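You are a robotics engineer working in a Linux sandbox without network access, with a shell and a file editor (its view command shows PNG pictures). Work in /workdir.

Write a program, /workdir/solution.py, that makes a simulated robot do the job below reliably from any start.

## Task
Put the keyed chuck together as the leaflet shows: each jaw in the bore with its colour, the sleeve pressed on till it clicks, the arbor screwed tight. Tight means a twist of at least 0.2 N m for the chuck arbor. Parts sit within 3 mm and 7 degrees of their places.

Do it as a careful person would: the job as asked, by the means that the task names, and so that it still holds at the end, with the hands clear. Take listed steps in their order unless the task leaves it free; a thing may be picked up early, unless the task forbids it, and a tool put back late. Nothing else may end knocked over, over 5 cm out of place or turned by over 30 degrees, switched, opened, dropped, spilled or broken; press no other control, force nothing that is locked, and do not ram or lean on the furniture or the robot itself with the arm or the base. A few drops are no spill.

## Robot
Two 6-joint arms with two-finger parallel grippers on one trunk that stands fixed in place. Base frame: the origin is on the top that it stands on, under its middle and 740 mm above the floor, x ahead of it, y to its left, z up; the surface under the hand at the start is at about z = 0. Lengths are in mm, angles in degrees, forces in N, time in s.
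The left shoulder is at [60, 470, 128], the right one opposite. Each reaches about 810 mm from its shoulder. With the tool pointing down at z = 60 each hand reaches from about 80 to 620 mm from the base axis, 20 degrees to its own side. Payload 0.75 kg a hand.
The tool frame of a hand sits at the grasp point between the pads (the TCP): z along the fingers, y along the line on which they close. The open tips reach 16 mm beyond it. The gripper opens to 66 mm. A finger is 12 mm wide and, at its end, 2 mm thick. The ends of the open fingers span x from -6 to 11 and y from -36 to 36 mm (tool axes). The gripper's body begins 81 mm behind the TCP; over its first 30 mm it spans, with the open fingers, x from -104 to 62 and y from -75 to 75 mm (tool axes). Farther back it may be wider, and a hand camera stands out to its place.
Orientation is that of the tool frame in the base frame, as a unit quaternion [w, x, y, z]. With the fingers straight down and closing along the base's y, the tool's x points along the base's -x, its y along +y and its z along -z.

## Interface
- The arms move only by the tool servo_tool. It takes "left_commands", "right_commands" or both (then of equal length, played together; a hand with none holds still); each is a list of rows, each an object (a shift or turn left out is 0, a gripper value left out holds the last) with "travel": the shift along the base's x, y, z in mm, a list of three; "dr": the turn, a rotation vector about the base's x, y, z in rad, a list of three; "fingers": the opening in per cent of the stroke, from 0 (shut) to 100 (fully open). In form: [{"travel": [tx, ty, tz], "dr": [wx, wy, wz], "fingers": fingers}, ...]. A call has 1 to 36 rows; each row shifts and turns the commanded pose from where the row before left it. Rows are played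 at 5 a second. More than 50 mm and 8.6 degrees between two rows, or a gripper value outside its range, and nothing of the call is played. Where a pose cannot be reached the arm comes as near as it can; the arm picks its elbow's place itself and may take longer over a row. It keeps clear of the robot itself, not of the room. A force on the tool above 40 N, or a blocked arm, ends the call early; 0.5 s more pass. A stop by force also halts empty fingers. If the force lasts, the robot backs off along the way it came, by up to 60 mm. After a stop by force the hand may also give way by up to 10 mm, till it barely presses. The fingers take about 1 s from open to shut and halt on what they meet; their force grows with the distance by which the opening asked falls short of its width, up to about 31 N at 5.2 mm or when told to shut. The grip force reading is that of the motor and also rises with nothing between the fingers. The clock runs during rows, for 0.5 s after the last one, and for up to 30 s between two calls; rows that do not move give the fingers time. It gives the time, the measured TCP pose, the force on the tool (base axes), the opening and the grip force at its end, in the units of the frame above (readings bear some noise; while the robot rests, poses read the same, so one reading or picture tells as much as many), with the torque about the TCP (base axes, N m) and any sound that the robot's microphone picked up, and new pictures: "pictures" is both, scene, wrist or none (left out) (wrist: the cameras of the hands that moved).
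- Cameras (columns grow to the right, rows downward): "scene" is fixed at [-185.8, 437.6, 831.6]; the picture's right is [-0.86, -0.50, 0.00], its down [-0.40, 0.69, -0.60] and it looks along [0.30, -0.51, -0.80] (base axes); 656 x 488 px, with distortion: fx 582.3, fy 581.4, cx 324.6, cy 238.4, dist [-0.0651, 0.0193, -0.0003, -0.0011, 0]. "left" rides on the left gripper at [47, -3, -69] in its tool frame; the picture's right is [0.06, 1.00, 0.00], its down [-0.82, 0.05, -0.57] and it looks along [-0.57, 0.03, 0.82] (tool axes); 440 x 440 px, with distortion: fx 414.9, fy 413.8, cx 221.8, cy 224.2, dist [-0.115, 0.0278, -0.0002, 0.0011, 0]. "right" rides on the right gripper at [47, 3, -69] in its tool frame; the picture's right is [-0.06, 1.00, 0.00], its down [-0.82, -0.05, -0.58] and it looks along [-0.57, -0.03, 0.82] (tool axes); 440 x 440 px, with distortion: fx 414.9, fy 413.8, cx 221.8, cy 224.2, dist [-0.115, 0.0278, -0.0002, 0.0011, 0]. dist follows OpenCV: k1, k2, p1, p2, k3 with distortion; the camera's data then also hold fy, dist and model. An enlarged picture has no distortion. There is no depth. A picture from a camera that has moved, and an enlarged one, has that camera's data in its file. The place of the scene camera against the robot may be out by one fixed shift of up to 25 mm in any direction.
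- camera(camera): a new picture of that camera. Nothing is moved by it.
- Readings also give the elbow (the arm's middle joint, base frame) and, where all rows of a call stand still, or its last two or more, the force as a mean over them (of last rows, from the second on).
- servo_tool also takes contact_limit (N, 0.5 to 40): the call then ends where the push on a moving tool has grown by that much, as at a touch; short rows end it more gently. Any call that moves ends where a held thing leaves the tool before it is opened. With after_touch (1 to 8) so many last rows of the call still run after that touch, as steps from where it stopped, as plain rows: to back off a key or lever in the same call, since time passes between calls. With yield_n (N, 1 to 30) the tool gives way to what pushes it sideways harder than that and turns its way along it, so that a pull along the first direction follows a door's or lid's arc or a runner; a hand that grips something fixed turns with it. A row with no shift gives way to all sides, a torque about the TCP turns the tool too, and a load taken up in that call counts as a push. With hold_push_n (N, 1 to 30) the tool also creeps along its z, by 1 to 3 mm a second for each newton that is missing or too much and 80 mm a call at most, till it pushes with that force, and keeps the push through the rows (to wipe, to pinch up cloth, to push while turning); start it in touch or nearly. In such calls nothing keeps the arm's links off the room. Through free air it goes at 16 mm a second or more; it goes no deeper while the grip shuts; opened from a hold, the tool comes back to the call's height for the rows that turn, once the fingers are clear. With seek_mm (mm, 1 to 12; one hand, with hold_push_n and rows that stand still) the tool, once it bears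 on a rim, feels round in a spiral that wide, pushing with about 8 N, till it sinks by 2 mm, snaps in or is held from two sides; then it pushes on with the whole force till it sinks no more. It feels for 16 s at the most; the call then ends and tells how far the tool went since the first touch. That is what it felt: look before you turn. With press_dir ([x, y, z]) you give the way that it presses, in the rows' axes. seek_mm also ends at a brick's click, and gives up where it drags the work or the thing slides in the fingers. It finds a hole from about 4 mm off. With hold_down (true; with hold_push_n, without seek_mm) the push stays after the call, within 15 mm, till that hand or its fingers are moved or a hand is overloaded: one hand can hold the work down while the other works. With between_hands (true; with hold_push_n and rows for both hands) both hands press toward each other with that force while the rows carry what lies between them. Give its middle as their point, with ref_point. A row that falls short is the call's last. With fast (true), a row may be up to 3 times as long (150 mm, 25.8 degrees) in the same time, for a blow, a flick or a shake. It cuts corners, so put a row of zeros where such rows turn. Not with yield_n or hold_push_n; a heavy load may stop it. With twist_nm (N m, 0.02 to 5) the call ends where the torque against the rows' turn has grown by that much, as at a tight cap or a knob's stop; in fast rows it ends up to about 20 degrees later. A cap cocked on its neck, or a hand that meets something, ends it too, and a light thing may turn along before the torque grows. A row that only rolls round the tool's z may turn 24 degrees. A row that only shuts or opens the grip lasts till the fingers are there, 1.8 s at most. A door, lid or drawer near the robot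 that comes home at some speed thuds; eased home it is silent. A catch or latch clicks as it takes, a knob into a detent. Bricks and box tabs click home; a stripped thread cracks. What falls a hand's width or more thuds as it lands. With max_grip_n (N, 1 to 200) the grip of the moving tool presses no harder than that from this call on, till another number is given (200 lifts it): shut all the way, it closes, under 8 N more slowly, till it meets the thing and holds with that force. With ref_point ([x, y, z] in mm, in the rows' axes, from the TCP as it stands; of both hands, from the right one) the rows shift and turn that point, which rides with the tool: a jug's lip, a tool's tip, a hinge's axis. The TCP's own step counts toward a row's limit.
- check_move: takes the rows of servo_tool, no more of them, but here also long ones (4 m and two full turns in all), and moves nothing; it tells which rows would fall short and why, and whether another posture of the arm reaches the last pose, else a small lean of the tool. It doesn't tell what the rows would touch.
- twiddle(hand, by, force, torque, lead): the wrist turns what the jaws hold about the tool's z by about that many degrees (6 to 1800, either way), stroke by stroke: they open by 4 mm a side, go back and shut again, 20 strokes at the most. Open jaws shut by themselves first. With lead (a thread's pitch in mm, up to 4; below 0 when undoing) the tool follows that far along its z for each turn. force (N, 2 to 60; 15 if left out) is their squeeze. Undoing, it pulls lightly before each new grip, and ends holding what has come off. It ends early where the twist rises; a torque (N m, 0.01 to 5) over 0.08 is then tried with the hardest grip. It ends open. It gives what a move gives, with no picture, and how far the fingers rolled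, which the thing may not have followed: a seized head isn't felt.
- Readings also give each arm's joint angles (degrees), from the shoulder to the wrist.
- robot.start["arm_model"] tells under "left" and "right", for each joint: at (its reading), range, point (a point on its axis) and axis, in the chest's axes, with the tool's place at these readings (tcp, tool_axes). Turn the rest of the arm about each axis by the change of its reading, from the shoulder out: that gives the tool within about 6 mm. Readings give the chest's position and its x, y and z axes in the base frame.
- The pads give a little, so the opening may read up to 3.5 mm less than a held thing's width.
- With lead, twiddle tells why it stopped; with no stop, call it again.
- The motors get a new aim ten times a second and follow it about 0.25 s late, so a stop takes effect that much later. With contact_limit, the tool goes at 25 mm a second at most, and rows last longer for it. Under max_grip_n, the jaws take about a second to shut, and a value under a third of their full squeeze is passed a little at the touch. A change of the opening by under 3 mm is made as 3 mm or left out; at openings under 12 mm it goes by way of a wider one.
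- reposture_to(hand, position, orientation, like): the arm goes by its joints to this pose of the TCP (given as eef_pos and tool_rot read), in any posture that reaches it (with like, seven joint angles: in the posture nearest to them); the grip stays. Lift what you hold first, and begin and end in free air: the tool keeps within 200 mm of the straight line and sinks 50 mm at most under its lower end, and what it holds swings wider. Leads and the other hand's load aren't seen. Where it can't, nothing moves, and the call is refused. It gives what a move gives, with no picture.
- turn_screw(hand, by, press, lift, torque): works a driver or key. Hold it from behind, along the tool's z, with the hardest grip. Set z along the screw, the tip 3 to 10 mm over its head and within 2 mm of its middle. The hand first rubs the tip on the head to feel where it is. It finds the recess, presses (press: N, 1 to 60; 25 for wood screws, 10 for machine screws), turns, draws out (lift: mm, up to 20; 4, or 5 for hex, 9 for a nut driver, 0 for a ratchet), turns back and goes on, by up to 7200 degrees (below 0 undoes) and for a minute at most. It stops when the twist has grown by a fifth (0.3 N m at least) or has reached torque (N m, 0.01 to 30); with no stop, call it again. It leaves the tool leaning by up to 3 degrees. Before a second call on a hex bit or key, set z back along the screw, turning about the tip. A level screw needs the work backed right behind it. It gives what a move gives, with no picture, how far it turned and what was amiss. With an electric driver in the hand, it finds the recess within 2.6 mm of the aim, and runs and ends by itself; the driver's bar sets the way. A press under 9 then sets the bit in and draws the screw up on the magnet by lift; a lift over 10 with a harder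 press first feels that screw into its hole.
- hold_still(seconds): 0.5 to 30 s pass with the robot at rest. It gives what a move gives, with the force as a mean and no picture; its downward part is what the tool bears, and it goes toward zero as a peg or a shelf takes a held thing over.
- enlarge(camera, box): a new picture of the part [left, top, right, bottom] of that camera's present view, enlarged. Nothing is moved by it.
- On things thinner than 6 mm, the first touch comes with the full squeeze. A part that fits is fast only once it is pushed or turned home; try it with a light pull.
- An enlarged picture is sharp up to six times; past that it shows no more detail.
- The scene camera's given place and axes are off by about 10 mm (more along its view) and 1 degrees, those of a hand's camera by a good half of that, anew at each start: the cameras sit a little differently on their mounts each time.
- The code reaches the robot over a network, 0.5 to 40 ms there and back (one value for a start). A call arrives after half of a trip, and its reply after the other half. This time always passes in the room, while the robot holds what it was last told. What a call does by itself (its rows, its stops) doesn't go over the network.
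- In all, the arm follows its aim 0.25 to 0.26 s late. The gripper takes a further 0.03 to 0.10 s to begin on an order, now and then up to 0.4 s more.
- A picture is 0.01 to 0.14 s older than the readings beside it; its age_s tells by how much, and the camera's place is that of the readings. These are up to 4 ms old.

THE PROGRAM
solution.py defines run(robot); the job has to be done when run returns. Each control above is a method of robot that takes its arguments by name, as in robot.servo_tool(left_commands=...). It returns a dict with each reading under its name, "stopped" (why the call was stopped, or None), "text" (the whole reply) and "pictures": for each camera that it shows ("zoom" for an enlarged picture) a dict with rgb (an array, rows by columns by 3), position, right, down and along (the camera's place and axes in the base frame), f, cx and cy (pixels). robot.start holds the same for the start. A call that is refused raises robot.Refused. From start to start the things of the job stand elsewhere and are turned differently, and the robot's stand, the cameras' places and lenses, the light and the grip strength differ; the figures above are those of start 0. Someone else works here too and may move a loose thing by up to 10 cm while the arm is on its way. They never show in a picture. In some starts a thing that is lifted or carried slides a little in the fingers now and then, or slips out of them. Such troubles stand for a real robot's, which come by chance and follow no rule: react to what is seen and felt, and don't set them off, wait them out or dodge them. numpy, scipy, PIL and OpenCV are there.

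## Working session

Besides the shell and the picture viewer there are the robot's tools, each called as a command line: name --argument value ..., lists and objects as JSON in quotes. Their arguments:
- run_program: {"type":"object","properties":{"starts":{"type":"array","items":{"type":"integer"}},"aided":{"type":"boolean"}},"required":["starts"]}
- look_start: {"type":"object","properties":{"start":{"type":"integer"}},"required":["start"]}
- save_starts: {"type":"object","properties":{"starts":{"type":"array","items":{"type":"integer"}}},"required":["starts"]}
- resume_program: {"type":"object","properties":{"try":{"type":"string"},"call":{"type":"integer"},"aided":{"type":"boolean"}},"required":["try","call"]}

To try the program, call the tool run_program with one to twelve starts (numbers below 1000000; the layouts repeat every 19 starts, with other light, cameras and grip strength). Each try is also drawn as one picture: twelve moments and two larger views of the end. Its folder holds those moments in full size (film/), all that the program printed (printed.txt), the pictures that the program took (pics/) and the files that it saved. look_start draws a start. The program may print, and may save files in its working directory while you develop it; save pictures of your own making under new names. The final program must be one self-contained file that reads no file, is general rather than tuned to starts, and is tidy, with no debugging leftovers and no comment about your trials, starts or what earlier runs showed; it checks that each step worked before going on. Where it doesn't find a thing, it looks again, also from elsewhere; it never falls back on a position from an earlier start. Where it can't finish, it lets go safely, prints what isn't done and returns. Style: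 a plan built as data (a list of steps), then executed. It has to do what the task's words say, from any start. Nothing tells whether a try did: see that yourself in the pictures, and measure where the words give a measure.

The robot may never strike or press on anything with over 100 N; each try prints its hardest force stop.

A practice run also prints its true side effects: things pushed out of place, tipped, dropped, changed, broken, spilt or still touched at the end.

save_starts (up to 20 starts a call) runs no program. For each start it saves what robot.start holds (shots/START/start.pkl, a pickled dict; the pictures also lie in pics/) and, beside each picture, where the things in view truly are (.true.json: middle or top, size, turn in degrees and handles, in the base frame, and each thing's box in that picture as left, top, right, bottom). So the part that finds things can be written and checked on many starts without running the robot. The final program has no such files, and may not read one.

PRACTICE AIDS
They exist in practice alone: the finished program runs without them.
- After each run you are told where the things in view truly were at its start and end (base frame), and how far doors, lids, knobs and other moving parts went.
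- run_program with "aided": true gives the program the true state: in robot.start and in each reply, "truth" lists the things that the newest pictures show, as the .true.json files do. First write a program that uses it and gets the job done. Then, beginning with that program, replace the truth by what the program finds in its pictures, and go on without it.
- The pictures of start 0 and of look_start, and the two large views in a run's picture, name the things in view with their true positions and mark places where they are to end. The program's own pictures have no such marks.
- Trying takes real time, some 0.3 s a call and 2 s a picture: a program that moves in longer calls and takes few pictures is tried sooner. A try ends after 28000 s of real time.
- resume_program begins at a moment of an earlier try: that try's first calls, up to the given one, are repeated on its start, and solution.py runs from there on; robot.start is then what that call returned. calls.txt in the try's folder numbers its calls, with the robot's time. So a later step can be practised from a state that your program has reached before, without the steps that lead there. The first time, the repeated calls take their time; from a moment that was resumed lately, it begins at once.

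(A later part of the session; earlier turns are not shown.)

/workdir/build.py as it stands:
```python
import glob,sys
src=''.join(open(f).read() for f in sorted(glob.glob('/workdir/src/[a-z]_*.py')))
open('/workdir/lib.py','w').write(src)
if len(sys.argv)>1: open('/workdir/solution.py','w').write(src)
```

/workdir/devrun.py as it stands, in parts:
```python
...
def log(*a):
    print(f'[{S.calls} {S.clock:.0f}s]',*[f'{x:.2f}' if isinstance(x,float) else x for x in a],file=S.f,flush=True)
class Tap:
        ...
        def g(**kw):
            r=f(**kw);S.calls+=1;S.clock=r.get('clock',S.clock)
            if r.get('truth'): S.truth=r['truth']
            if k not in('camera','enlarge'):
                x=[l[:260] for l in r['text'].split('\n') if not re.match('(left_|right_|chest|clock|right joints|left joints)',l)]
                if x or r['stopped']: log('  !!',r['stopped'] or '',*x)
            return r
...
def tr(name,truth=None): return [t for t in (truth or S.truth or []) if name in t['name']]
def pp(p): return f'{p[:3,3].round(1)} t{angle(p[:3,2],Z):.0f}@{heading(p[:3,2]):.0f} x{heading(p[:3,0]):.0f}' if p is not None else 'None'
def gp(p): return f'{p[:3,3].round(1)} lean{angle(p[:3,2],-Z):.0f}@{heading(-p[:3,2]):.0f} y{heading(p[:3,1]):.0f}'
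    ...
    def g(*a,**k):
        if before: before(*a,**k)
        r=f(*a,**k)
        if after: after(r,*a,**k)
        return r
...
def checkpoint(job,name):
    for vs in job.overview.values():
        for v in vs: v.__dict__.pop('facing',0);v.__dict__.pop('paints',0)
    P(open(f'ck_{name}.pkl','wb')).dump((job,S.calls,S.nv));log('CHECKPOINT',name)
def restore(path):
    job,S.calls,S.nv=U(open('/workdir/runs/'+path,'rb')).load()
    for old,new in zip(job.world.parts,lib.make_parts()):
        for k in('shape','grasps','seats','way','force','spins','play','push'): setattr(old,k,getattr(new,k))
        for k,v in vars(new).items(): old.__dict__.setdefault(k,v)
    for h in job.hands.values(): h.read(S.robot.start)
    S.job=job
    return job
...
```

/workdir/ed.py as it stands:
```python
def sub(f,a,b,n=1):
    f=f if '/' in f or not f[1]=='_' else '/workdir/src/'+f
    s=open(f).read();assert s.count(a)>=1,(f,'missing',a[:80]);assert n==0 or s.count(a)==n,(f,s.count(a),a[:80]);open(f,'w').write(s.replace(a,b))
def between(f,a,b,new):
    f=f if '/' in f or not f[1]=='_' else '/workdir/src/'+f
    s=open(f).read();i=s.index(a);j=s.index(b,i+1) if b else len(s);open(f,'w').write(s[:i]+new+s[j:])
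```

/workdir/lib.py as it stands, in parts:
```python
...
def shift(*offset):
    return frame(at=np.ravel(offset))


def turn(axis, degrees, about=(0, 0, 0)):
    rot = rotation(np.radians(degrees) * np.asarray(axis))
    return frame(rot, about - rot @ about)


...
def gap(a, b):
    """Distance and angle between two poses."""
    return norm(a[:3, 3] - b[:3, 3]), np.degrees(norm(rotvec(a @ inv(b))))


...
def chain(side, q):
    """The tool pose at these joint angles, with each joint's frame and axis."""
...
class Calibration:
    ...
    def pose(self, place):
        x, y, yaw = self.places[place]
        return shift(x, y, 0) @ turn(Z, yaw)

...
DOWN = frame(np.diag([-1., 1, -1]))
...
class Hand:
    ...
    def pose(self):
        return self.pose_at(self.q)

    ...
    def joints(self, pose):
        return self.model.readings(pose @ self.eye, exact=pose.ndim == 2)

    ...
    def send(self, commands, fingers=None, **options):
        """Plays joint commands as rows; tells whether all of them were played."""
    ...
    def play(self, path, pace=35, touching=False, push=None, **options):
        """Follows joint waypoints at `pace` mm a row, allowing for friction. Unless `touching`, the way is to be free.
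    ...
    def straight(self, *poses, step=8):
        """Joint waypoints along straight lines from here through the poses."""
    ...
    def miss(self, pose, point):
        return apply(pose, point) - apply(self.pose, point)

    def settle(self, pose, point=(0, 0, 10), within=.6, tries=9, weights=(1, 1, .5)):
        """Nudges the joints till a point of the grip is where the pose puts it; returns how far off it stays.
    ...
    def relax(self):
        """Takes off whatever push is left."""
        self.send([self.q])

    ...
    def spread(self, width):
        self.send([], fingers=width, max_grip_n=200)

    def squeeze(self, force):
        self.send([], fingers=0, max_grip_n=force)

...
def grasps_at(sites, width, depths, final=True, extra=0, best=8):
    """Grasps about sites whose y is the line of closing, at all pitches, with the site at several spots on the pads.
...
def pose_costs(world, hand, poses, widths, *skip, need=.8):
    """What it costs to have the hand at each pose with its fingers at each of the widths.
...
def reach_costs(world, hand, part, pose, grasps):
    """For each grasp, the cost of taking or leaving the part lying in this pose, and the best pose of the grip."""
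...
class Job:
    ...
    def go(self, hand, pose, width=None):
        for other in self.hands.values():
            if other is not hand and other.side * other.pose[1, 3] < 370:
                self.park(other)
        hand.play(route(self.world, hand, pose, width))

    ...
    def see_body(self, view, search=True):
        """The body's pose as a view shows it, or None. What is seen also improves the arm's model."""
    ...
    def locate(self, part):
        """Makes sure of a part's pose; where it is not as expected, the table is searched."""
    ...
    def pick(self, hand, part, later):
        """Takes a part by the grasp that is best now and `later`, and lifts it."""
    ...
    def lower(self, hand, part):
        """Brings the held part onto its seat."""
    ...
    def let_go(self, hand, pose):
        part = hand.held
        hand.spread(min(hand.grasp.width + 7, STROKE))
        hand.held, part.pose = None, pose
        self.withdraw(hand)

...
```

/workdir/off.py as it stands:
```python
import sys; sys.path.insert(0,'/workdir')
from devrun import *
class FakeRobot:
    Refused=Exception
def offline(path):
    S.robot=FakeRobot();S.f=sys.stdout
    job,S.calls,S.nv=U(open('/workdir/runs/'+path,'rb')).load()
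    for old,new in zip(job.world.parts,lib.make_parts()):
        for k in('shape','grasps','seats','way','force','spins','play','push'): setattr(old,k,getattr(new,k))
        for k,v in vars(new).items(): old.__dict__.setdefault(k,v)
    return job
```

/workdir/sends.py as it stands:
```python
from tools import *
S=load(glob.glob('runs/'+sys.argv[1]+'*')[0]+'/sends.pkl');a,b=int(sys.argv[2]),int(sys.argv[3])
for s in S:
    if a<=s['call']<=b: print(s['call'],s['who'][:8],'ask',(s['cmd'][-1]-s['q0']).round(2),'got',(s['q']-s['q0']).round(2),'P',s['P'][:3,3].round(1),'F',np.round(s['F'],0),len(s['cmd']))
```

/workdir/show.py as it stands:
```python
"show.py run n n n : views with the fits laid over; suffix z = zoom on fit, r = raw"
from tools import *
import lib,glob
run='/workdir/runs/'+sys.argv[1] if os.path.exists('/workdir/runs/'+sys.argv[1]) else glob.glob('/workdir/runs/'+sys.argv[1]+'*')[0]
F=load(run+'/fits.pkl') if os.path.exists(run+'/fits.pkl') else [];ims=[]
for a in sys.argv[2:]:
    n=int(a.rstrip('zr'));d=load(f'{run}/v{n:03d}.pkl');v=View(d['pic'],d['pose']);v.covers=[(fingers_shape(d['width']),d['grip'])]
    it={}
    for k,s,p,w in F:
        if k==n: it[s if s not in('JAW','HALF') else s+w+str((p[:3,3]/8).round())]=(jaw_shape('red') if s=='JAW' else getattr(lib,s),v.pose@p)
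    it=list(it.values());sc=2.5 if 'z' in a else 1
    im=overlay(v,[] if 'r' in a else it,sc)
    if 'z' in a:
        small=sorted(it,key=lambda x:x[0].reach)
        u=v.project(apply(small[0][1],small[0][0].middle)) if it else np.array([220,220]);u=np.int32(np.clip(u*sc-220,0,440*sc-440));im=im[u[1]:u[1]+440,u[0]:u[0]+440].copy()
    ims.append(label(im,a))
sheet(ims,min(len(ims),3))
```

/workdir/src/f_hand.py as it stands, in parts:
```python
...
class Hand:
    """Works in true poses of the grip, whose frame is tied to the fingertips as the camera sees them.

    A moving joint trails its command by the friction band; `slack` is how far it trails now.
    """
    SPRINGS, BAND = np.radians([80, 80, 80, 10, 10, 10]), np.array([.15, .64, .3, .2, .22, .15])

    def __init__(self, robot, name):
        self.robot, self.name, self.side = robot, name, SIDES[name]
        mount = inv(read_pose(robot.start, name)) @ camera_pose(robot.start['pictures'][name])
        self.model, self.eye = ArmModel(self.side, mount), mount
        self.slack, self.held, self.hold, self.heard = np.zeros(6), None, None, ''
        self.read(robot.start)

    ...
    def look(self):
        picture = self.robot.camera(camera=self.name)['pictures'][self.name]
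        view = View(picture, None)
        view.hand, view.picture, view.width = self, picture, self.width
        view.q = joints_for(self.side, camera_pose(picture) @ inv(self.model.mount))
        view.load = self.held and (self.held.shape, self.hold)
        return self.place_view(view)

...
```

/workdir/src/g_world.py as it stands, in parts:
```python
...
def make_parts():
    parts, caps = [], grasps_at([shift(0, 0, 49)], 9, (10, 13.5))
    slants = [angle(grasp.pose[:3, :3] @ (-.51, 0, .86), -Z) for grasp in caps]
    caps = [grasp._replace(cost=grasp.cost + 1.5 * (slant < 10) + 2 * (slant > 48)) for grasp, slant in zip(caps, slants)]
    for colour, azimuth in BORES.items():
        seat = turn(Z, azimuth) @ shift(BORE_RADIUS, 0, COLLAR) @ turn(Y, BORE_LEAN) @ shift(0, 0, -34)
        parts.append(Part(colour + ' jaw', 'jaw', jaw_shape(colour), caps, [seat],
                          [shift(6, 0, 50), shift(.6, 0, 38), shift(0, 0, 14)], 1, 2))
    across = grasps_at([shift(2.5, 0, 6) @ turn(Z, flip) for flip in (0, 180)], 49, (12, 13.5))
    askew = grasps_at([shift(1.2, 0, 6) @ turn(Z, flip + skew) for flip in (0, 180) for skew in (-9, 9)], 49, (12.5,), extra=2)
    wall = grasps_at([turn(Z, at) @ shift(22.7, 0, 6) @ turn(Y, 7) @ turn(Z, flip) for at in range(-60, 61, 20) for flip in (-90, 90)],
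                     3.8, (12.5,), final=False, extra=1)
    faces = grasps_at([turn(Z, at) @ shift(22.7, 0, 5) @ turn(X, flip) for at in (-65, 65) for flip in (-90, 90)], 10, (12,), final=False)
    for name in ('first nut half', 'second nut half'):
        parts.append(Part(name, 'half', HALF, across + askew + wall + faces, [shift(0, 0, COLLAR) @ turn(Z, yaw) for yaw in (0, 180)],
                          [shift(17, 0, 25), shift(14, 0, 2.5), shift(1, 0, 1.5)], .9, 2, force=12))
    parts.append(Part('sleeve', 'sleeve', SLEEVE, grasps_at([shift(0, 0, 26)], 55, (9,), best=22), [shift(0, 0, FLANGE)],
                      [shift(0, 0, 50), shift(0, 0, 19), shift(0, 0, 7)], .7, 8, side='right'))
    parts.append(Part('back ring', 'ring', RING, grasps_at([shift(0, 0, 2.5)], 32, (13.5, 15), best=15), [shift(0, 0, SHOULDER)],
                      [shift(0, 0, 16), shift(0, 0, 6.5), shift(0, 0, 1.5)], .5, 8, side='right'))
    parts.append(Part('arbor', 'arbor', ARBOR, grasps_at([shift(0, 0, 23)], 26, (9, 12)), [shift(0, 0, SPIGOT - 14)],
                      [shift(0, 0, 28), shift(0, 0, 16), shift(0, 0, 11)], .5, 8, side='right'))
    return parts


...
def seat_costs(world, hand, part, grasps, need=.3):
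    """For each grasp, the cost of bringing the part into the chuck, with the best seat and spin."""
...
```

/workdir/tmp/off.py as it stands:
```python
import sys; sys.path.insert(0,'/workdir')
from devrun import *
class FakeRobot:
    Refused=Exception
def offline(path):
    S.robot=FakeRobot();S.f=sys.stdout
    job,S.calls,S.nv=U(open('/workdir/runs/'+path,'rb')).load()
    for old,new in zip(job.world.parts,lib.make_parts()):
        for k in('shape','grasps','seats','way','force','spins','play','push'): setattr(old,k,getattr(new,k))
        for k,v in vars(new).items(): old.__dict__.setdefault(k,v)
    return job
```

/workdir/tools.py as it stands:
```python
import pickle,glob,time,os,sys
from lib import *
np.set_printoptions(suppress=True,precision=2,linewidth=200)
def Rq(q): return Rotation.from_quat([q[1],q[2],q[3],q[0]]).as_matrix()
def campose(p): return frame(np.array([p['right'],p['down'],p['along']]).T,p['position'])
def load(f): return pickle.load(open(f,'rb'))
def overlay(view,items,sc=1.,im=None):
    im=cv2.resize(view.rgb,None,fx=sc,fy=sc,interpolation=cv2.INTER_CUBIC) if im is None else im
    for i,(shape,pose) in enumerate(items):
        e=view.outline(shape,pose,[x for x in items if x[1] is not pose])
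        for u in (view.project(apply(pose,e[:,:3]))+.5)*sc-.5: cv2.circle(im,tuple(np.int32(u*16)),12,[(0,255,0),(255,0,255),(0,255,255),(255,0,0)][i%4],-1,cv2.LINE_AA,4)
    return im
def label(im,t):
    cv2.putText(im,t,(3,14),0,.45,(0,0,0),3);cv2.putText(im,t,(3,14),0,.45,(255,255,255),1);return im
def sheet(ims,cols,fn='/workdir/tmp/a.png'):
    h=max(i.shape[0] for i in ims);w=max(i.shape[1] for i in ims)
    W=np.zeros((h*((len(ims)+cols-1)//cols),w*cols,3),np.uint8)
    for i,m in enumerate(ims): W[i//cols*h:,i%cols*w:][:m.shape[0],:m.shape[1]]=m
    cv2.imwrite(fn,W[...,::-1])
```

resume_program --try "031_start12" --call 315 --aided true

```text
start 12: the program ran to its end; ended at 612 s after 47 calls; force stops 5, the hardest at 62 N; side effects: none; picture: runs/032_start12/film.png
truly, at the start (base frame, mm): chuck body on its stand middle [188.0, 10.0, 50.0], turned -9.0 degrees; red chuck jaw middle [210.0, 253.0, 36.0], turned -83.0 degrees; yellow chuck jaw middle [217.0, 198.0, 36.0], turned -83.0 degrees; blue chuck jaw middle [223.0, 143.0, 36.0], turned -83.0 degrees; split nut half middle [98.0, 167.0, 14.0], turned -23.0 degrees; split nut half middle [131.0, 289.0, 11.0], turned 112.0 degrees; back ring middle [116.0, -224.0, 20.0], turned -92.0 degrees; knurled sleeve middle [175.0, -118.0, 28.0], turned 173.0 degrees; chuck arbor middle [216.0, -288.0, 14.0], turned -97.0 degrees; chuck leaflet middle [401.0, -13.0, 133.0], turned -92.0 degrees; jaw board middle [172.0, 193.0, 16.0], turned -83.0 degrees; sleeve board middle [158.0, -178.0, 13.0], turned -92.0 degrees
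truly, at the end (base frame, mm): chuck body on its stand middle [188.0, 10.0, 50.0], turned -9.0 degrees; red chuck jaw middle [189.0, 22.0, 56.0], turned -98.0 degrees; yellow chuck jaw middle [176.0, 5.0, 56.0], turned 175.0 degrees; back ring middle [116.0, -224.0, 20.0], turned -92.0 degrees; knurled sleeve middle [188.0, 10.0, 76.0], turned -78.0 degrees; chuck arbor middle [216.0, -288.0, 14.0], turned -93.0 degrees; chuck leaflet middle [401.0, -13.0, 133.0], turned -92.0 degrees; jaw board middle [172.0, 193.0, 16.0], turned -83.0 degrees; sleeve board middle [158.0, -178.0, 13.0], turned -92.0 degrees
```

```bash
cd /workdir && W=260 ./o 032 | tail -42
```

```text
runs/032_start12
[318 571s] push 5 0 [187.    7.8  96.5] lean14@21 y112 F [2.96, 7.22, -0.87] T [0.1, -0.19, -0.04] [187.0, 9.0, 82.0] 1 [62.0, 101.0] -78.00
[321 574s] push 9 0 [187.4   8.2  93.4] lean14@20 y112 F [1.16, 2.66, -0.49] T [-0.09, -0.07, 0.03] [187.0, 9.0, 79.0] 1 [59.0, 98.0] -78.00
[324 577s] push 9 4 [187.8   8.7  92.1] lean14@22 y112 F [-2.92, -5.18, 8.5] T [0.24, 0.03, -0.06] [188.0, 9.0, 77.0] 0 [58.0, 97.0] -78.00
[325 578s]   !!  heard: snap
[327 579s] push 9 8 [187.7   8.8  89.2] lean13@22 y112 F [0.15, 4.13, 24.06] T [-0.25, 0.2, 0.09] [188.0, 10.0, 76.0] 0 [57.0, 96.0] -78.00
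[331 583s] released [194.3  12.3 122. ] lean13@21 y112 F None T [-0.27, 0.0, 0.05] [188.0, 10.0, 76.0] 0 [57.0, 96.0] -78.00
[331 583s] press 0.30 [190.3   9.8 122.5] lean15@21 y111
[337 591s]    settle [-1.  -2.  -1.3] -> [ 0.5 -0.2  2.3] 0.2deg in 2
[338 591s] above [189.9   9.9 117.3] lean15@21 y111 F None T [0.16, 0.04, -0.06] [188.0, 10.0, 76.0] 0 [57.0, 96.0] -78.00
[338 591s] CHECKPOINT above
[341 594s] top 0 [189.9   9.5 112.5] lean15@22 y111 F [-4.42, -11.14, -2.45] T [0.21, 0.01, -0.05] [188.0, 10.0, 76.0] 0 [57.0, 96.0] -78.00
[344 597s] top 5 [190.3   9.5 111.8] lean14@23 y112 F [2.01, 4.15, 21.18] T [-0.25, 0.18, 0.03] [188.0, 10.0, 76.0] 0 [57.0, 96.0] -78.00
[345 598s]   !! stopped in row 4 (right hand): the force on the tool passed its limit at 43 N (the readings are from after the stop); the commanded pose is now the measured one stops so far: 1, the hardest at 43 N stopped in row 4 (right hand): the force on th
[346 599s]   !!  stops so far: 1, the hardest at 43 N
[347 599s] top 10 [190.3   9.3 112.2] lean14@24 y112 F [-0.79, -2.64, 0.68] T [0.19, -0.03, -0.04] [188.0, 10.0, 76.0] 0 [57.0, 96.0] -78.00
[348 600s]   !! stopped in row 4 (right hand): the force on the tool passed its limit at 47 N (the readings are from after the stop); the commanded pose is now the measured one stops so far: 2, the hardest at 47 N stopped in row 4 (right hand): the force on th
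[349 602s]   !!  stops so far: 2, the hardest at 47 N
[350 602s] top 15 [190.2  10.  112.3] lean14@24 y113 F [-0.21, 0.25, 1.05] T [-0.2, -0.05, 0.06] [188.0, 10.0, 76.0] 0 [57.0, 96.0] -78.00
[351 603s]   !! stopped in row 4 (right hand): the force on the tool passed its limit at 51 N (the readings are from after the stop); the commanded pose is now the measured one stops so far: 3, the hardest at 51 N stopped in row 4 (right hand): the force on th
[352 604s]   !!  stops so far: 3, the hardest at 51 N
[353 604s] top 20 [190.   10.4 112.5] lean13@25 y113 F [-0.99, -3.11, 0.86] T [0.2, -0.1, -0.01] [188.0, 10.0, 76.0] 0 [57.0, 96.0] -78.00
[354 605s]   !! stopped in row 3 (right hand): the force on the tool passed its limit at 62 N (the readings are from after the stop); the commanded pose is now the measured one stops so far: 4, the hardest at 62 N stopped in row 3 (right hand): the force on th
[355 606s]   !!  stops so far: 4, the hardest at 62 N
[356 606s] top 25 [190.9  11.3 113.1] lean13@26 y113 F [3.47, 8.81, 2.77] T [-0.06, -0.08, 0.0] [188.0, 10.0, 76.0] 0 [57.0, 96.0] -78.00
[357 608s]   !! stopped in row 3 (right hand): the force on the tool passed its limit at 51 N (the readings are from after the stop); the commanded pose is now the measured one stops so far: 5, the hardest at 62 N stopped in row 3 (right hand): the force on th
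[358 609s]   !!  stops so far: 5, the hardest at 62 N
[359 609s] top 30 [190.8  11.  112.6] lean13@23 y113 F [-1.87, -4.82, -0.74] T [0.23, -0.02, -0.09] [188.0, 10.0, 76.0] 0 [57.0, 96.0] -78.00
[360 610s]   !!  stops so far: 5, the hardest at 62 N
[361 612s]   !!  stops so far: 5, the hardest at 62 N
[362 612s] end [198.   14.6 142.8] lean13@24 y113 F None T [-0.22, 0.19, 0.09] [188.0, 10.0, 76.0] 0 [57.0, 96.0] -78.00
[362 612s] [{'name': 'split nut half', 'centre': [199.0, 8.0, 67.0], 'size': [24.0, 49.0, 10.0], 'yaw': -9.0, 'tilt': 0, 'foot_top_z': [62.0, 72.0]}, {'name': 'split nut half', 'centre': [175.0, 12.0, 67.0], 'size': [24.0, 49.0, 10.0], 'yaw': 169.0, 'tilt': 0,
[362 612s] CHECKPOINT sleeve
[362 612s] end real 116.44 cpu 2.35
```

```bash
cd /workdir
cat > t.py <<'E'
from tools import *
S=load('runs/032_start12/sends.pkl')
for s in S:
    if s['call'] in(317,320,323,326,340,343):
        P,fr,ax=chain(-1,s['q']);tau=(np.cross(P[:3,3]-fr[:,:3,3],s['F'])*ax).sum(1)/1000+ax@s['T']
        print(s['call'],(s['cmd'][-1]-s['q']).round(2),tau.round(2),(-tau/np.radians(s['cmd'][-1]-s['q'])).round())
E
python t.py
```

```text
317 [-0.03  0.14 -0.07  0.02  0.09 -0.06] [-0.86 -0.61 -2.14 -0.19 -1.72  0.01] [-1776.   255. -1851.   459.  1086.    12.]
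320 [ 0.01  0.27 -0.11 -0.    0.25 -0.06] [-0.09  0.41 -0.49 -0.09 -0.63  0.  ] [  600.   -85.  -250. -2633.   147.     1.]
323 [-0.14  1.42  0.91 -0.87 -0.55  0.19] [ 0.64 -3.91 -0.97  0.65  1.13 -0.02] [271. 158.  61.  43. 119.   5.]
326 [-0.35  2.94  1.01 -1.6  -0.44  0.31] [  0.66 -11.52  -6.69   1.61   0.48  -0.02] [107. 225. 378.  58.  62.   3.]
340 [-0.05 -0.    0.35  0.04 -0.51 -0.27] [ 0.58  1.15  2.84 -0.1   1.91 -0.02] [  717. 24926.  -459.   150.   214.    -4.]
343 [-0.3   1.97  0.92 -0.92 -1.07 -0.14] [ -0.4  -10.22  -6.27   1.16   0.12   0.04] [-77. 298. 390.  72.   6.  18.]
```

```bash
cd /workdir && python - <<'E'
from ed import *
sub('f_hand.py',"np.radians([80, 80, 80, 10, 10, 10])","np.radians([260, 260, 300, 55, 55, 30])")
sub('g_world.py',"shift(0, 0, 14)], 1, 2))","shift(0, 0, 14)], 1, 5))")
sub('g_world.py',".9, 2, force=12",".9, 5, force=12")
sub('g_world.py',".7, 8, side",".7, 12, side")
E
python build.py; cat > solution.py <<'E'
import sys; sys.path.insert(0,'/workdir')
from devrun import *
def st(h,key,tag=''):
    h.look();t=tr(key)[-1];log(tag,gp(h.pose),'F',h.reply.get(h.name+'_mean force'),'T',h.reply[h.name+'_ft_torque'],t['centre'],t['tilt'],t['foot_top_z'],t['yaw'])
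@guard
def run(robot):
    job=restore('032_start12/ck_sleeve.pkl');w=job.world;h=job.hands['right'];part=w.parts[6];h.slack*=0
    job.locate(part)
    job.pick(h,part,seat_costs(w,h,part,part.grasps)[0]+[g.cost for g in part.grasps])
    checkpoint(job,'ring_held')
    home=job.lower(h,part);st(h,'ring','low')
    job.let_go(h,w.body@part.seat);part.on_body=part.seat;st(h,'ring','free')
    checkpoint(job,'ring')
    part=w.parts[7];job.locate(part);log(pp(part.pose),tr('arbor'))
    checkpoint(job,'arbor_seen')
E
```

```text
(no output)
```

resume_program --try "032_start12" --call 362 --aided true

```text
start 12: the program ran to its end; ended at 660 s after 32 calls; force stops 5, the hardest at 62 N; side effects: none; picture: runs/033_start12/film.png
truly, at the start (base frame, mm): chuck body on its stand middle [188.0, 10.0, 50.0], turned -9.0 degrees; red chuck jaw middle [210.0, 253.0, 36.0], turned -83.0 degrees; yellow chuck jaw middle [217.0, 198.0, 36.0], turned -83.0 degrees; blue chuck jaw middle [223.0, 143.0, 36.0], turned -83.0 degrees; split nut half middle [98.0, 167.0, 14.0], turned -23.0 degrees; split nut half middle [131.0, 289.0, 11.0], turned 112.0 degrees; back ring middle [116.0, -224.0, 20.0], turned -92.0 degrees; knurled sleeve middle [175.0, -118.0, 28.0], turned 173.0 degrees; chuck arbor middle [216.0, -288.0, 14.0], turned -97.0 degrees; chuck leaflet middle [401.0, -13.0, 133.0], turned -92.0 degrees; jaw board middle [172.0, 193.0, 16.0], turned -83.0 degrees; sleeve board middle [158.0, -178.0, 13.0], turned -92.0 degrees
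truly, at the end (base frame, mm): chuck body on its stand middle [188.0, 10.0, 50.0], turned -9.0 degrees; back ring middle [187.0, 10.0, 99.0], turned -95.0 degrees; knurled sleeve middle [188.0, 10.0, 76.0], turned -78.0 degrees; chuck arbor middle [216.0, -288.0, 14.0], turned -91.0 degrees; sleeve board middle [157.0, -178.0, 13.0], turned -92.0 degrees; jaw board middle [172.0, 193.0, 16.0], turned -83.0 degrees; chuck leaflet middle [401.0, -13.0, 133.0], turned -92.0 degrees
```

```bash
cd /workdir && W=260 ./o 033 | grep -v 'stops so far' | tail -42
```

```text
runs/033_start12
[362 0s] locate back ring cpu1
[366 619s]    found RING 0.69 [ 115. -226.   20.] t1;
[366 619s] pick right back ring  cpu2
[369 625s]    fit pick RING v[99] sh0.87 p0.85 n158 d[-0.1  0.3  0.2] r[ 0.1 -0.5 -0. ]
[371 628s]    settle [-0.8 -3.3 -3.1] -> [-0.4  0.1  0.2] 0.9deg in 1
[374 633s]    settle [-0.7  1.7  1.6] -> [-0.2  0.7  0.1] 0.5deg in 2
[375 634s]    squeezed 30.70 30.10 [ 117.1 -226.9   34.6] lean7@-9 y84 q [ 69.  -7. 138.  15.  49.  73.]
[377 636s]    fit see_hold RING v[100] sh0.74 p0.82 n150 d[ 0.1 -0.2  0.1] r[0.1 1.6 0. ]
[377 636s] CHECKPOINT ring_held
[377 636s] lower right back ring cpu4
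[379 641s]    fit see_hold RING v[101] sh0.77 p0.68 n149 d[-0.1 -0.1  0.2] r[ 0.1  0.8 -0. ]
[380 644s]    settle [0.2 1.7 0.2] -> [0.2 1.7 0.2] 0.5deg in 0
[381 644s]    fit see_hold RING v[102] sh0.79 p0.68 n149 d[-0.1 -0.1  0.3] r[ 0.2  0.  -0. ]
[382 646s]    settle [ 0.1 -0.7 -0.5] -> [ 0.1 -0.7 -0.5] 0.5deg in 0
[383 646s]    fit see_hold RING v[103] sh0.83 p0.69 n149 d[-0.1 -0.2  0.4] r[-0.1 -0.3 -0. ]
[384 647s]    settle [-0.1 -0.7 -0.5] -> [0.2 0.3 0.7] 0.4deg in 1
[386 650s]    slide_in True [-0.3 -0.2 -0.5] 0.1deg
[387 650s] low [188.8   8.1 114.8] lean8@-12 y81 F None T [0.27, -0.04, -0.1] [187.0, 10.0, 101.0] 1 [98.0, 103.0] -95.00
[387 650s] let_go right  cpu6
[390 653s] free [193.1   5.6 143.6] lean8@-4 y81 F None T [0.21, -0.17, -0.13] [187.0, 10.0, 99.0] 0 [96.0, 101.0] -95.00
[390 653s] CHECKPOINT ring
[390 653s] locate arbor cpu6
[394 660s]    found ARBOR 0.66 [ 216. -290.   14.] t87;
[394 660s] [ 211.9 -322.8   11.9] t87@83 x-79 [{'name': 'chuck arbor', 'centre': [216.0, -288.0, 14.0], 'size': [25.0, 25.0, 66.0], 'yaw': -91.0, 'tilt': 87, 'foot_top_z': [0.0, 29.0]}]
[394 660s] CHECKPOINT arbor_seen
[394 660s] end real 61.83 cpu 6.73
```

```bash
cd /workdir && cat > t.py <<'E'
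from off import *
job=offline('033_start12/ck_arbor_seen.pkl');w=job.world;h=job.hands['right'];p=w.parts[7]
p.grasps=grasps_at([shift(0, 0, 22)], 25, (9, 12))
c,o=seat_costs(w,h,p,p.grasps)
r,g=reach_costs(w,h,p,p.pose,p.grasps)
gc=np.array([x.cost for x in p.grasps])
for k in np.argsort(c+r+gc)[:14]:
    G=p.grasps[k];seat,spin=o[k];P=w.body@seat@p.way[-1]@spin@G.pose
    print(k,round(c[k],2),round(r[k],2),round(gc[k],2),gp(G.pose),'|',gp(g[k]),h.joints(g[k]).round(),'|',gp(P),h.joints(P).round())
E
python t.py; python show.py 033 105 106 105z 106z 104 103
```

```text
90 2.26 0.97 4.0 [-7.8  0.  26.5] lean60@-180 y90 | [ 215.2 -297.    21.3] lean27@83 y173 [ 56.   8. 128.  -6.  68. -16.] | [189.2   0.9 124. ] lean60@-69 y-159 [  56.   12.  115.   89.   44. -111.]
84 2.65 0.76 4.0 [-8.3  0.  25.4] lean68@-180 y90 | [ 215.1 -298.1   21.7] lean19@83 y173 [ 53.   3. 132.  -4.  61. -19.] | [191.9   2.  122.9] lean68@-49 y-139 [  51.   23.  103.   83.   68. -118.]
192 2.29 1.58 3.93 [ 8.3  0.  25.4] lean68@-0 y90 | [ 215.1 -298.1   21.7] lean19@83 y-7 [ 53.   2. 133.  -4.  62. 162.] | [190.7   1.1 122.9] lean68@-59 y31 [ 52.  19. 111.  91.  58.  59.]
91 2.36 0.84 4.62 [-9.   0.  24.3] lean60@-180 y90 | [ 215.  -299.2   22.4] lean27@83 y173 [ 55.   8. 129.  -6.  68. -16.] | [189.7  -0.2 121.8] lean60@-69 y-159 [  56.   13.  115.   89.   44. -112.]
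85 2.75 0.69 4.62 [-9.3  0.  23.1] lean68@-180 y90 | [ 214.8 -300.4   22.5] lean19@83 y173 [ 53.   3. 133.  -4.  61. -19.] | [192.5   1.2 120.6] lean68@-49 y-139 [  51.   24.  103.   83.   68. -119.]
86 2.62 0.83 4.62 [-7.4  0.  27.8] lean68@-180 y90 | [ 215.4 -295.8   20.9] lean19@83 y173 [ 54.   4. 132.  -4.  61. -18.] | [191.2   2.7 125.3] lean68@-49 y-139 [  51.   23.  102.   83.   68. -118.]
92 2.21 1.42 4.62 [-6.5  0.  28.7] lean60@-180 y90 | [ 215.5 -294.8   20.1] lean27@83 y173 [ 56.   9. 128.  -6.  68. -15.] | [188.7   2.1 126.2] lean60@-69 y-159 [  56.   12.  114.   89.   44. -111.]
97 1.91 1.8 4.62 [-8.7  0.  25.5] lean53@-180 y90 | [ 215.1 -298.1   22.1] lean34@83 y173 [ 57.  13. 124.  -8.  74. -13.] | [188.1  -0.3 123. ] lean53@-79 y-169 [ 61.   8. 116.  79.  31. -93.]
194 2.38 1.4 4.56 [ 9.3  0.  23.1] lean68@-0 y90 | [ 214.8 -300.4   22.5] lean19@83 y-7 [ 53.   2. 134.  -5.  62. 161.] | [191.2   0.3 120.6] lean68@-59 y31 [ 52.  19. 112.  92.  58.  58.]
193 2.27 1.75 4.56 [ 7.4  0.  27.8] lean68@-0 y90 | [ 215.4 -295.8   20.9] lean19@83 y-7 [ 54.   3. 133.  -4.  62. 162.] | [190.2   1.9 125.3] lean68@-59 y31 [ 52.  19. 111.  91.  58.  59.]
93 2.21 0.91 5.5 [-10.4   0.   28. ] lean60@-180 y90 | [ 215.4 -295.7   23.9] lean27@83 y173 [ 56.   8. 128.  -6.  68. -16.] | [190.1  -1.5 125.5] lean60@-69 y-159 [  56.   12.  115.   89.   44. -111.]
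87 2.62 0.52 5.5 [-11.1   0.   26.6] lean68@-180 y90 | [ 215.2 -297.1   24.5] lean19@83 y173 [ 54.   3. 132.  -4.  62. -19.] | [193.7  -0.1 124.1] lean68@-49 y-139 [  50.   23.  103.   83.   68. -118.]
99 1.75 1.52 5.5 [-9.5  0.  29.3] lean53@-180 y90 | [ 215.6 -294.4   23.1] lean34@83 y173 [ 57.  13. 124.  -8.  75. -13.] | [188.2  -1.1 126.8] lean53@-79 y-169 [ 61.   8. 116.  78.  31. -92.]
195 2.27 1.31 5.43 [11.1  0.  26.6] lean68@-0 y90 | [ 215.2 -297.1   24.5] lean19@83 y-7 [ 53.   2. 133.  -4.  62. 162.] | [192.1  -1.3 124.1] lean68@-59 y31 [ 52.  19. 112.  91.  58.  59.]
```

View /workdir/tmp/a.png

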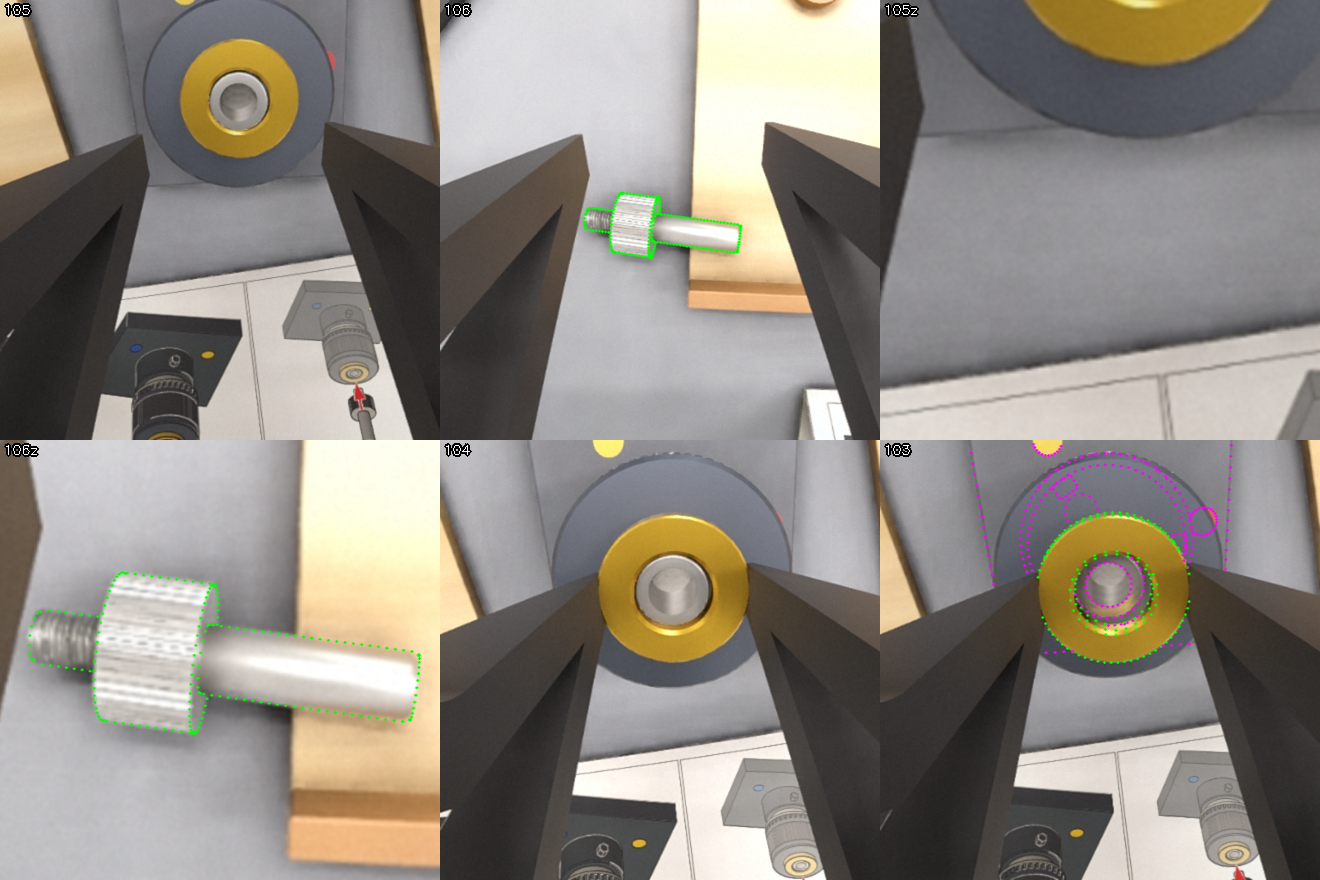

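```bash
cd /workdir && python - <<'E'
from ed import *
sub('g_world.py',"grasps_at([shift(0, 0, 23)], 26, (9, 12))","grasps_at([shift(0, 0, 22)], 25, (8, 11), best=35)")
E
python build.py; cat > solution.py <<'E'
import sys; sys.path.insert(0,'/workdir')
from devrun import *
def st(h,key,tag=''):
    h.look();t=tr(key)[-1];log(tag,gp(h.pose),'F',h.reply.get(h.name+'_mean force'),'T',h.reply[h.name+'_ft_torque'],t['centre'],t['tilt'],t['foot_top_z'],t['yaw'])
@guard
def run(robot):
    job=restore('033_start12/ck_arbor_seen.pkl');w=job.world;h=job.hands['right'];part=w.parts[7]
    job.pick(h,part,seat_costs(w,h,part,part.grasps)[0]+[g.cost for g in part.grasps]);st(h,'arbor','held');log(pp(h.pose@h.hold))
    checkpoint(job,'arbor_held')
    try: home=job.lower(h,part)
    except Trouble: pass
    st(h,'arbor','low');log(pp(h.pose@h.hold),pp(w.body))
    P0=h.pose
    for f in (3,6,10):
        h.play(h.straight(shift(0,0,-3)@P0,step=3),pace=3,touching=True,push=(-f*Z,h.hold[:3,3]));h.send([h.q+h.slack]*3);st(h,'arbor',f'push {f}')
    h.relax()
    checkpoint(job,'arbor_low')
E
```

```text
(no output)
```

resume_program --try "033_start12" --call 394 --aided true

```text
start 12: the program ran to its end; ended at 704 s after 31 calls; force stops 0; side effects: ck arbor is still touched; picture: runs/034_start12/film.png
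truly, at the start (base frame, mm): chuck body on its stand middle [188.0, 10.0, 50.0], turned -9.0 degrees; red chuck jaw middle [210.0, 253.0, 36.0], turned -83.0 degrees; yellow chuck jaw middle [217.0, 198.0, 36.0], turned -83.0 degrees; blue chuck jaw middle [223.0, 143.0, 36.0], turned -83.0 degrees; split nut half middle [98.0, 167.0, 14.0], turned -23.0 degrees; split nut half middle [131.0, 289.0, 11.0], turned 112.0 degrees; back ring middle [116.0, -224.0, 20.0], turned -92.0 degrees; knurled sleeve middle [175.0, -118.0, 28.0], turned 173.0 degrees; chuck arbor middle [216.0, -288.0, 14.0], turned -97.0 degrees; chuck leaflet middle [401.0, -13.0, 133.0], turned -92.0 degrees; jaw board middle [172.0, 193.0, 16.0], turned -83.0 degrees; sleeve board middle [158.0, -178.0, 13.0], turned -92.0 degrees
truly, at the end (base frame, mm): chuck body on its stand middle [188.0, 10.0, 50.0], turned -9.0 degrees; back ring middle [187.0, 10.0, 99.0], turned -95.0 degrees; knurled sleeve middle [188.0, 10.0, 76.0], turned -78.0 degrees; chuck arbor middle [188.0, 10.0, 127.0], turned -60.0 degrees; chuck leaflet middle [401.0, -13.0, 133.0], turned -92.0 degrees; sleeve board middle [157.0, -178.0, 13.0], turned -92.0 degrees; jaw board middle [172.0, 193.0, 16.0], turned -83.0 degrees
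```

```bash
cd /workdir && W=260 ./o 034 | grep -v 'stops so far' | tail -52
```

```text
runs/034_start12
[394 0s] pick right arbor  cpu2
[397 669s]    fit pick ARBOR v[108] sh0.59 p0.98 n134 d[ 0.2 -0.2  0.3] r[-0.5  0.1 -0. ]
[399 672s]    settle [-1.5 -1.7  0.3] -> [-0.   0.5 -0.5] 0.4deg in 1
[400 674s]    settle [-0.1  0.5 -0.8] -> [-0.1  0.5 -0.8] 0.3deg in 0
[401 675s]    squeezed 24.40 29.90 [ 215.2 -298.9   21.9] lean20@84 y-7 q [ 54.   2. 133.  -5.  62. 162.]
[403 677s]    fit see_hold ARBOR v[109] sh0.54 p0.87 n133 d[-0.1 -0.6 -0.3] r[ 1.5 -0.2 -0.1]
[404 677s] held [ 213.1 -300.2   42.5] lean20@83 y-8 F None T [0.16, -0.08, -0.01] [215.0, -289.0, 35.0] 86 [20.0, 49.0] -93.00
[404 677s] [ 209.6 -324.9   31.9] t86@82 x-80
[404 677s] CHECKPOINT arbor_held
[404 677s] lower right arbor cpu3
[406 685s]    fit see_hold ARBOR v[111] sh0.61 p0.93 n132 d[-0.1 -0.  -0.3] r[ 1.5  0.7 -0. ]
[407 687s]    settle [-0.2 -0.  -0.2] -> [-0.2 -0.  -0.2] 0.3deg in 0
[408 687s]    fit see_hold ARBOR v[112] sh0.59 p0.98 n132 d[-0.1 -0.  -0.4] r[1.4 0.6 0. ]
[409 689s]    settle [ 0.6 -0.1 -1.5] -> [ 0.6 -0.1 -1.5] 0.4deg in 0
[410 689s]    fit see_hold ARBOR v[113] sh0.60 p0.98 n129 d[-0.1 -0.1 -0.2] r[1.3 0.7 0. ]
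[412 692s]    settle [ 0.5  0.1 -1.5] -> [ 0.2 -0.  -1.1] 1.4deg in 2
[414 695s]    slide_in True [-0.4  0.8  0.6] 0.4deg
[415 695s] low [191.1   0.3 122.2] lean66@-60 y30 F None T [-0.03, -0.05, -0.26] [188.0, 10.0, 131.0] 0 [98.0, 164.0] -60.00
[415 695s] [186.8   7.4  96.9] t0@101 x-58 [186.4   8.1   0. ] t0@0 x-9
[418 698s] push 3 [190.6  -0.  118.7] lean66@-60 y30 F [-2.93, 1.65, -1.06] T [0.24, 0.02, -0.14] [188.0, 10.0, 127.0] 0 [94.0, 161.0] -60.00
[421 700s] push 6 [190.6  -0.  118.7] lean66@-60 y30 F [-0.74, 0.38, 4.11] T [0.19, 0.2, -0.03] [188.0, 10.0, 127.0] 0 [94.0, 160.0] -59.00
[424 703s] push 10 [190.6   0.1 118.7] lean65@-60 y30 F [-0.89, -1.64, 8.69] T [0.41, 0.36, 0.14] [188.0, 10.0, 127.0] 0 [94.0, 160.0] -60.00
[425 704s] CHECKPOINT arbor_low
[425 704s] end real 49.13 cpu 6.36
```

```bash
cd /workdir && cat > solution.py <<'E'
import sys; sys.path.insert(0,'/workdir')
from devrun import *
def st(h,key,tag=''):
    h.look();t=tr(key)[-1];log(tag,gp(h.pose),'F',h.reply.get(h.name+'_mean force'),'T',h.reply[h.name+'_ft_torque'],t['centre'],t['tilt'],t['foot_top_z'],t['yaw'])
@guard
def run(robot):
    job=restore('034_start12/ck_arbor_low.pkl');w=job.world;h=job.hands['right'];part=w.parts[7]
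    part.on_body=shift(0,0,94);job.let_go(h,w.body@part.on_body);st(h,'arbor','free')
    z=94+22
    G=lambda a,p,z:w.body@shift(0,0,z)@turn(Z,a)@turn(Y,p)@DOWN@shift(0,0,-9)
    A=np.arange(0,360,10)
    for p in (-25,0,15,25):
        P=np.array([G(a,p,z) for a in A]);c=pose_costs(w,h,P,(38,),part)
        log(p,[(int(a),round(x,1),int(q[5])) for a,x,q in zip(A,c,h.joints(P)) if x<99])
    a0,a1,p=60,-50,25
    job.go(h,G(a0,p,z)@shift(0,0,-50),38);h.spread(38);b=job.see_body(h.look());log(pp(b),pp(w.body))
    h.play(h.straight(G(a0,p,z)),pace=8)
    checkpoint(job,'stand')
    for k in range(8):
        h.settle(G(a0,p,z),within=1.2,weights=(1,1,.5));h.squeeze(200)
        ok=h.play([h.joints(G(a,p,z-.5)) for a in np.linspace(a0,a1,20)[1:]],pace=35,touching=True,push=(-3*Z,(0,0,9)))
        h.send([h.q+h.slack]*2);st(h,'arbor',f'stroke {k} {ok}');log('   miss',h.miss(G(a1,p,z),(0,0,9)).round(1),gap(G(a1,p,z),h.pose)[1])
        z=np.mean(tr('arbor')[0]['foot_top_z'])-33+22
        h.relax();h.spread(38)
        h.play([h.joints(G(a,p,z)) for a in np.linspace(a1,a0,20)[1:]],pace=35)
    checkpoint(job,'strokes')
E
```

```text
(no output)
```

resume_program --try "034_start12" --call 425 --aided true

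```text
start 12: the program ran to its end; ended at 707 s after 3 calls; force stops 0; side effects: none; picture: runs/035_start12/film.png
truly, at the start (base frame, mm): chuck body on its stand middle [188.0, 10.0, 50.0], turned -9.0 degrees; red chuck jaw middle [210.0, 253.0, 36.0], turned -83.0 degrees; yellow chuck jaw middle [217.0, 198.0, 36.0], turned -83.0 degrees; blue chuck jaw middle [223.0, 143.0, 36.0], turned -83.0 degrees; split nut half middle [98.0, 167.0, 14.0], turned -23.0 degrees; split nut half middle [131.0, 289.0, 11.0], turned 112.0 degrees; back ring middle [116.0, -224.0, 20.0], turned -92.0 degrees; knurled sleeve middle [175.0, -118.0, 28.0], turned 173.0 degrees; chuck arbor middle [216.0, -288.0, 14.0], turned -97.0 degrees; chuck leaflet middle [401.0, -13.0, 133.0], turned -92.0 degrees; jaw board middle [172.0, 193.0, 16.0], turned -83.0 degrees; sleeve board middle [158.0, -178.0, 13.0], turned -92.0 degrees
truly, at the end (base frame, mm): chuck body on its stand middle [188.0, 10.0, 50.0], turned -9.0 degrees; back ring middle [187.0, 10.0, 99.0], turned -95.0 degrees; knurled sleeve middle [188.0, 10.0, 76.0], turned -78.0 degrees; chuck arbor middle [188.0, 10.0, 127.0], turned -60.0 degrees; chuck leaflet middle [401.0, -13.0, 133.0], turned -92.0 degrees; sleeve board middle [157.0, -178.0, 13.0], turned -92.0 degrees; jaw board middle [172.0, 193.0, 16.0], turned -83.0 degrees
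e 1217, in route
    raise Trouble('no free way for the %s arm' % hand.name)
lib.Trouble: no free way for the right arm
```

```bash
cd /workdir && W=500 ./o 035 | grep -v 'stops so far' | tail -52
```

```text
runs/035_start12
[425 0s] let_go right  cpu1
[428 707s] free [206.2 -23.3 132.6] lean66@-60 y30 F None T [-0.1, -0.11, -0.02] [188.0, 10.0, 127.0] 0 [94.0, 160.0] -60.00
[428 707s] -25 [(90, np.float64(1.8), -7), (100, np.float64(0.6), -22), (110, np.float64(0.4), -37), (120, np.float64(0.4), -49), (130, np.float64(0.4), -61), (140, np.float64(0.4), -71), (150, np.float64(0.4), -80), (160, np.float64(0.4), -89), (170, np.float64(0.4), -97), (180, np.float64(0.4), -104), (190, np.float64(0.4), -112), (200, np.float64(0.4), -119), (210, np.float64(0.4), -127), (220, np.float64(0.4), -135), (230, np.float64(1.4), -143)]
[428 707s] 0 [(0, np.float64(2.4), 86), (10, np.float64(2.4), 76), (20, np.float64(2.4), 66), (30, np.float64(2.4), 56), (40, np.float64(2.4), 46), (50, np.float64(2.4), 36), (60, np.float64(2.4), 26), (70, np.float64(2.5), 16), (80, np.float64(2.5), 6), (90, np.float64(2.5), -3), (100, np.float64(2.5), -13), (110, np.float64(2.6), -23), (120, np.float64(2.6), -33), (130, np.float64(2.6), -43), (140, np.float64(2.6), -53), (150, np.float64(2.6), -63), (160, np.float64(2.7), -73), (170, np.float6
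[428 707s] 15 [(0, np.float64(0.3), 78), (10, np.float64(0.3), 69), (20, np.float64(0.3), 61), (30, np.float64(0.3), 52), (40, np.float64(0.3), 43), (50, np.float64(0.6), 34), (60, np.float64(1.2), 25), (70, np.float64(1.7), 15), (80, np.float64(2.4), 6), (280, np.float64(2.1), 162), (290, np.float64(0.7), 150), (300, np.float64(0.3), 139), (310, np.float64(0.3), 127), (320, np.float64(0.3), 117), (330, np.float64(0.3), 107), (340, np.float64(0.3), 97), (350, np.float64(0.3), 88)]
[428 707s] 25 [(0, np.float64(0.4), 74), (10, np.float64(0.4), 67), (20, np.float64(0.4), 59), (30, np.float64(0.4), 52), (40, np.float64(0.4), 44), (50, np.float64(1.6), 35), (280, np.float64(0.6), 157), (290, np.float64(0.4), 143), (300, np.float64(0.4), 130), (310, np.float64(0.4), 118), (320, np.float64(0.4), 108), (330, np.float64(0.4), 99), (340, np.float64(0.4), 90), (350, np.float64(0.4), 82)]
[428 707s] TROUBLE no free way for the right arm
[428 707s] Traceback (most recent call last):
  File "/workdir/devrun.py", line 114, in run
    try: f(begin(robot))
         ~^^^^^^^^^^^^^^
  File "solution.py", line 16, in run
    job.go(h,G(a0,p,z)@shift(0,0,-50),38);h.spread(38);b=job.see_body(h.look());log(pp(b),pp(w.body))
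    ~~~~~~^^^^^^^^^^^^^^^^^^^^^^^^^^^^^^^
  File "/workdir/lib.py", line 1262, in go
    hand.play(route(self.world, hand, pose, width))
              ~~~~~^^^^^^^^^^^^^^^^^^^^^^^^^^^^^^^
  File "/workdir/lib.py", line 1217, in route
    raise Trouble('no free way for the %s arm' % hand.name)
lib.Trouble: no free way for the right arm

[428 707s] CHECKPOINT fail
[428 707s] end real 21.94 cpu 1.00
```

```bash
cd /workdir && sed -i 's/a0,a1,p=60,-50,25/a0,a1,p=30,-70,25/; /for p in (-25,0,15,25)/,+2d' solution.py
```

```text
(no output)
```

resume_program --try "034_start12" --call 425 --aided true

```text
start 12: the program ran to its end; ended at 707 s after 3 calls; force stops 0; side effects: none; picture: runs/036_start12/film.png
truly, at the start (base frame, mm): chuck body on its stand middle [188.0, 10.0, 50.0], turned -9.0 degrees; red chuck jaw middle [210.0, 253.0, 36.0], turned -83.0 degrees; yellow chuck jaw middle [217.0, 198.0, 36.0], turned -83.0 degrees; blue chuck jaw middle [223.0, 143.0, 36.0], turned -83.0 degrees; split nut half middle [98.0, 167.0, 14.0], turned -23.0 degrees; split nut half middle [131.0, 289.0, 11.0], turned 112.0 degrees; back ring middle [116.0, -224.0, 20.0], turned -92.0 degrees; knurled sleeve middle [175.0, -118.0, 28.0], turned 173.0 degrees; chuck arbor middle [216.0, -288.0, 14.0], turned -97.0 degrees; chuck leaflet middle [401.0, -13.0, 133.0], turned -92.0 degrees; jaw board middle [172.0, 193.0, 16.0], turned -83.0 degrees; sleeve board middle [158.0, -178.0, 13.0], turned -92.0 degrees
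truly, at the end (base frame, mm): chuck body on its stand middle [188.0, 10.0, 50.0], turned -9.0 degrees; back ring middle [187.0, 10.0, 99.0], turned -95.0 degrees; knurled sleeve middle [188.0, 10.0, 76.0], turned -78.0 degrees; chuck arbor middle [188.0, 10.0, 127.0], turned -60.0 degrees; chuck leaflet middle [401.0, -13.0, 133.0], turned -92.0 degrees; sleeve board middle [157.0, -178.0, 13.0], turned -92.0 degrees; jaw board middle [172.0, 193.0, 16.0], turned -83.0 degrees
e 1217, in route
    raise Trouble('no free way for the %s arm' % hand.name)
lib.Trouble: no free way for the right arm
```

```bash
cd /workdir && W=200 ./o 036 | grep -v 'stops so far\|squeezed' | tail -52
```

```text
runs/036_start12
[425 0s] let_go right  cpu1
[428 707s] free [205.9 -23.  132.3] lean66@-60 y30 F None T [-0.09, -0.11, -0.24] [188.0, 10.0, 127.0] 0 [94.0, 160.0] -60.00
[428 707s] TROUBLE no free way for the right arm
[428 707s] Traceback (most recent call last):
  File "/workdir/devrun.py", line 114, in run
    try: f(begin(robot))
         ~^^^^^^^^^^^^^^
  File "solution.py", line 13, in run
    job.go(h,G(a0,p,z)@shift(0,0,-50),38);h.spread(38);b=job.see_body(h.look());log(pp(b),pp(w.body))
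    ~~~~~~^^^^^^^^^^^^^^^^^^^^^^^^^^^^^^^
  File "/workdir/lib.py", line 1262, in go
    hand.play(route(self.world, hand, pose, width))
              ~~~~~^^^^^^^^^^^^^^^^^^^^^^^^^^^^^^^
  File "/workdir/lib.py", line 1217, in route
    raise Trouble('no free way for the %s arm' % hand.name)
lib.Trouble: no free way for the right arm

[428 707s] CHECKPOINT fail
[428 707s] end real 2.36 cpu 1.07
```

```bash
cd /workdir && cat > t.py <<'E'
from off import *
job=offline('036_start12/ck_fail.pkl');w=job.world;h=job.hands['right'];p=w.parts[7]
G=lambda a,p,z:w.body@shift(0,0,z)@turn(Z,a)@turn(Y,p)@DOWN@shift(0,0,-9)
for b in (0,30,50): print(h.joints(G(30,25,116)@shift(0,0,-b)))
print(h.q)
E
python t.py
```

```text
[ 65.65  43.28  46.33  24.13 106.56  52.02]
[ 64.71  47.78  32.75  25.03 115.47  54.24]
[ 64.1   56.69  11.93  27.47 126.85  58.54]
[ 48.5   15.25 113.47  87.36  59.26  61.58]
```

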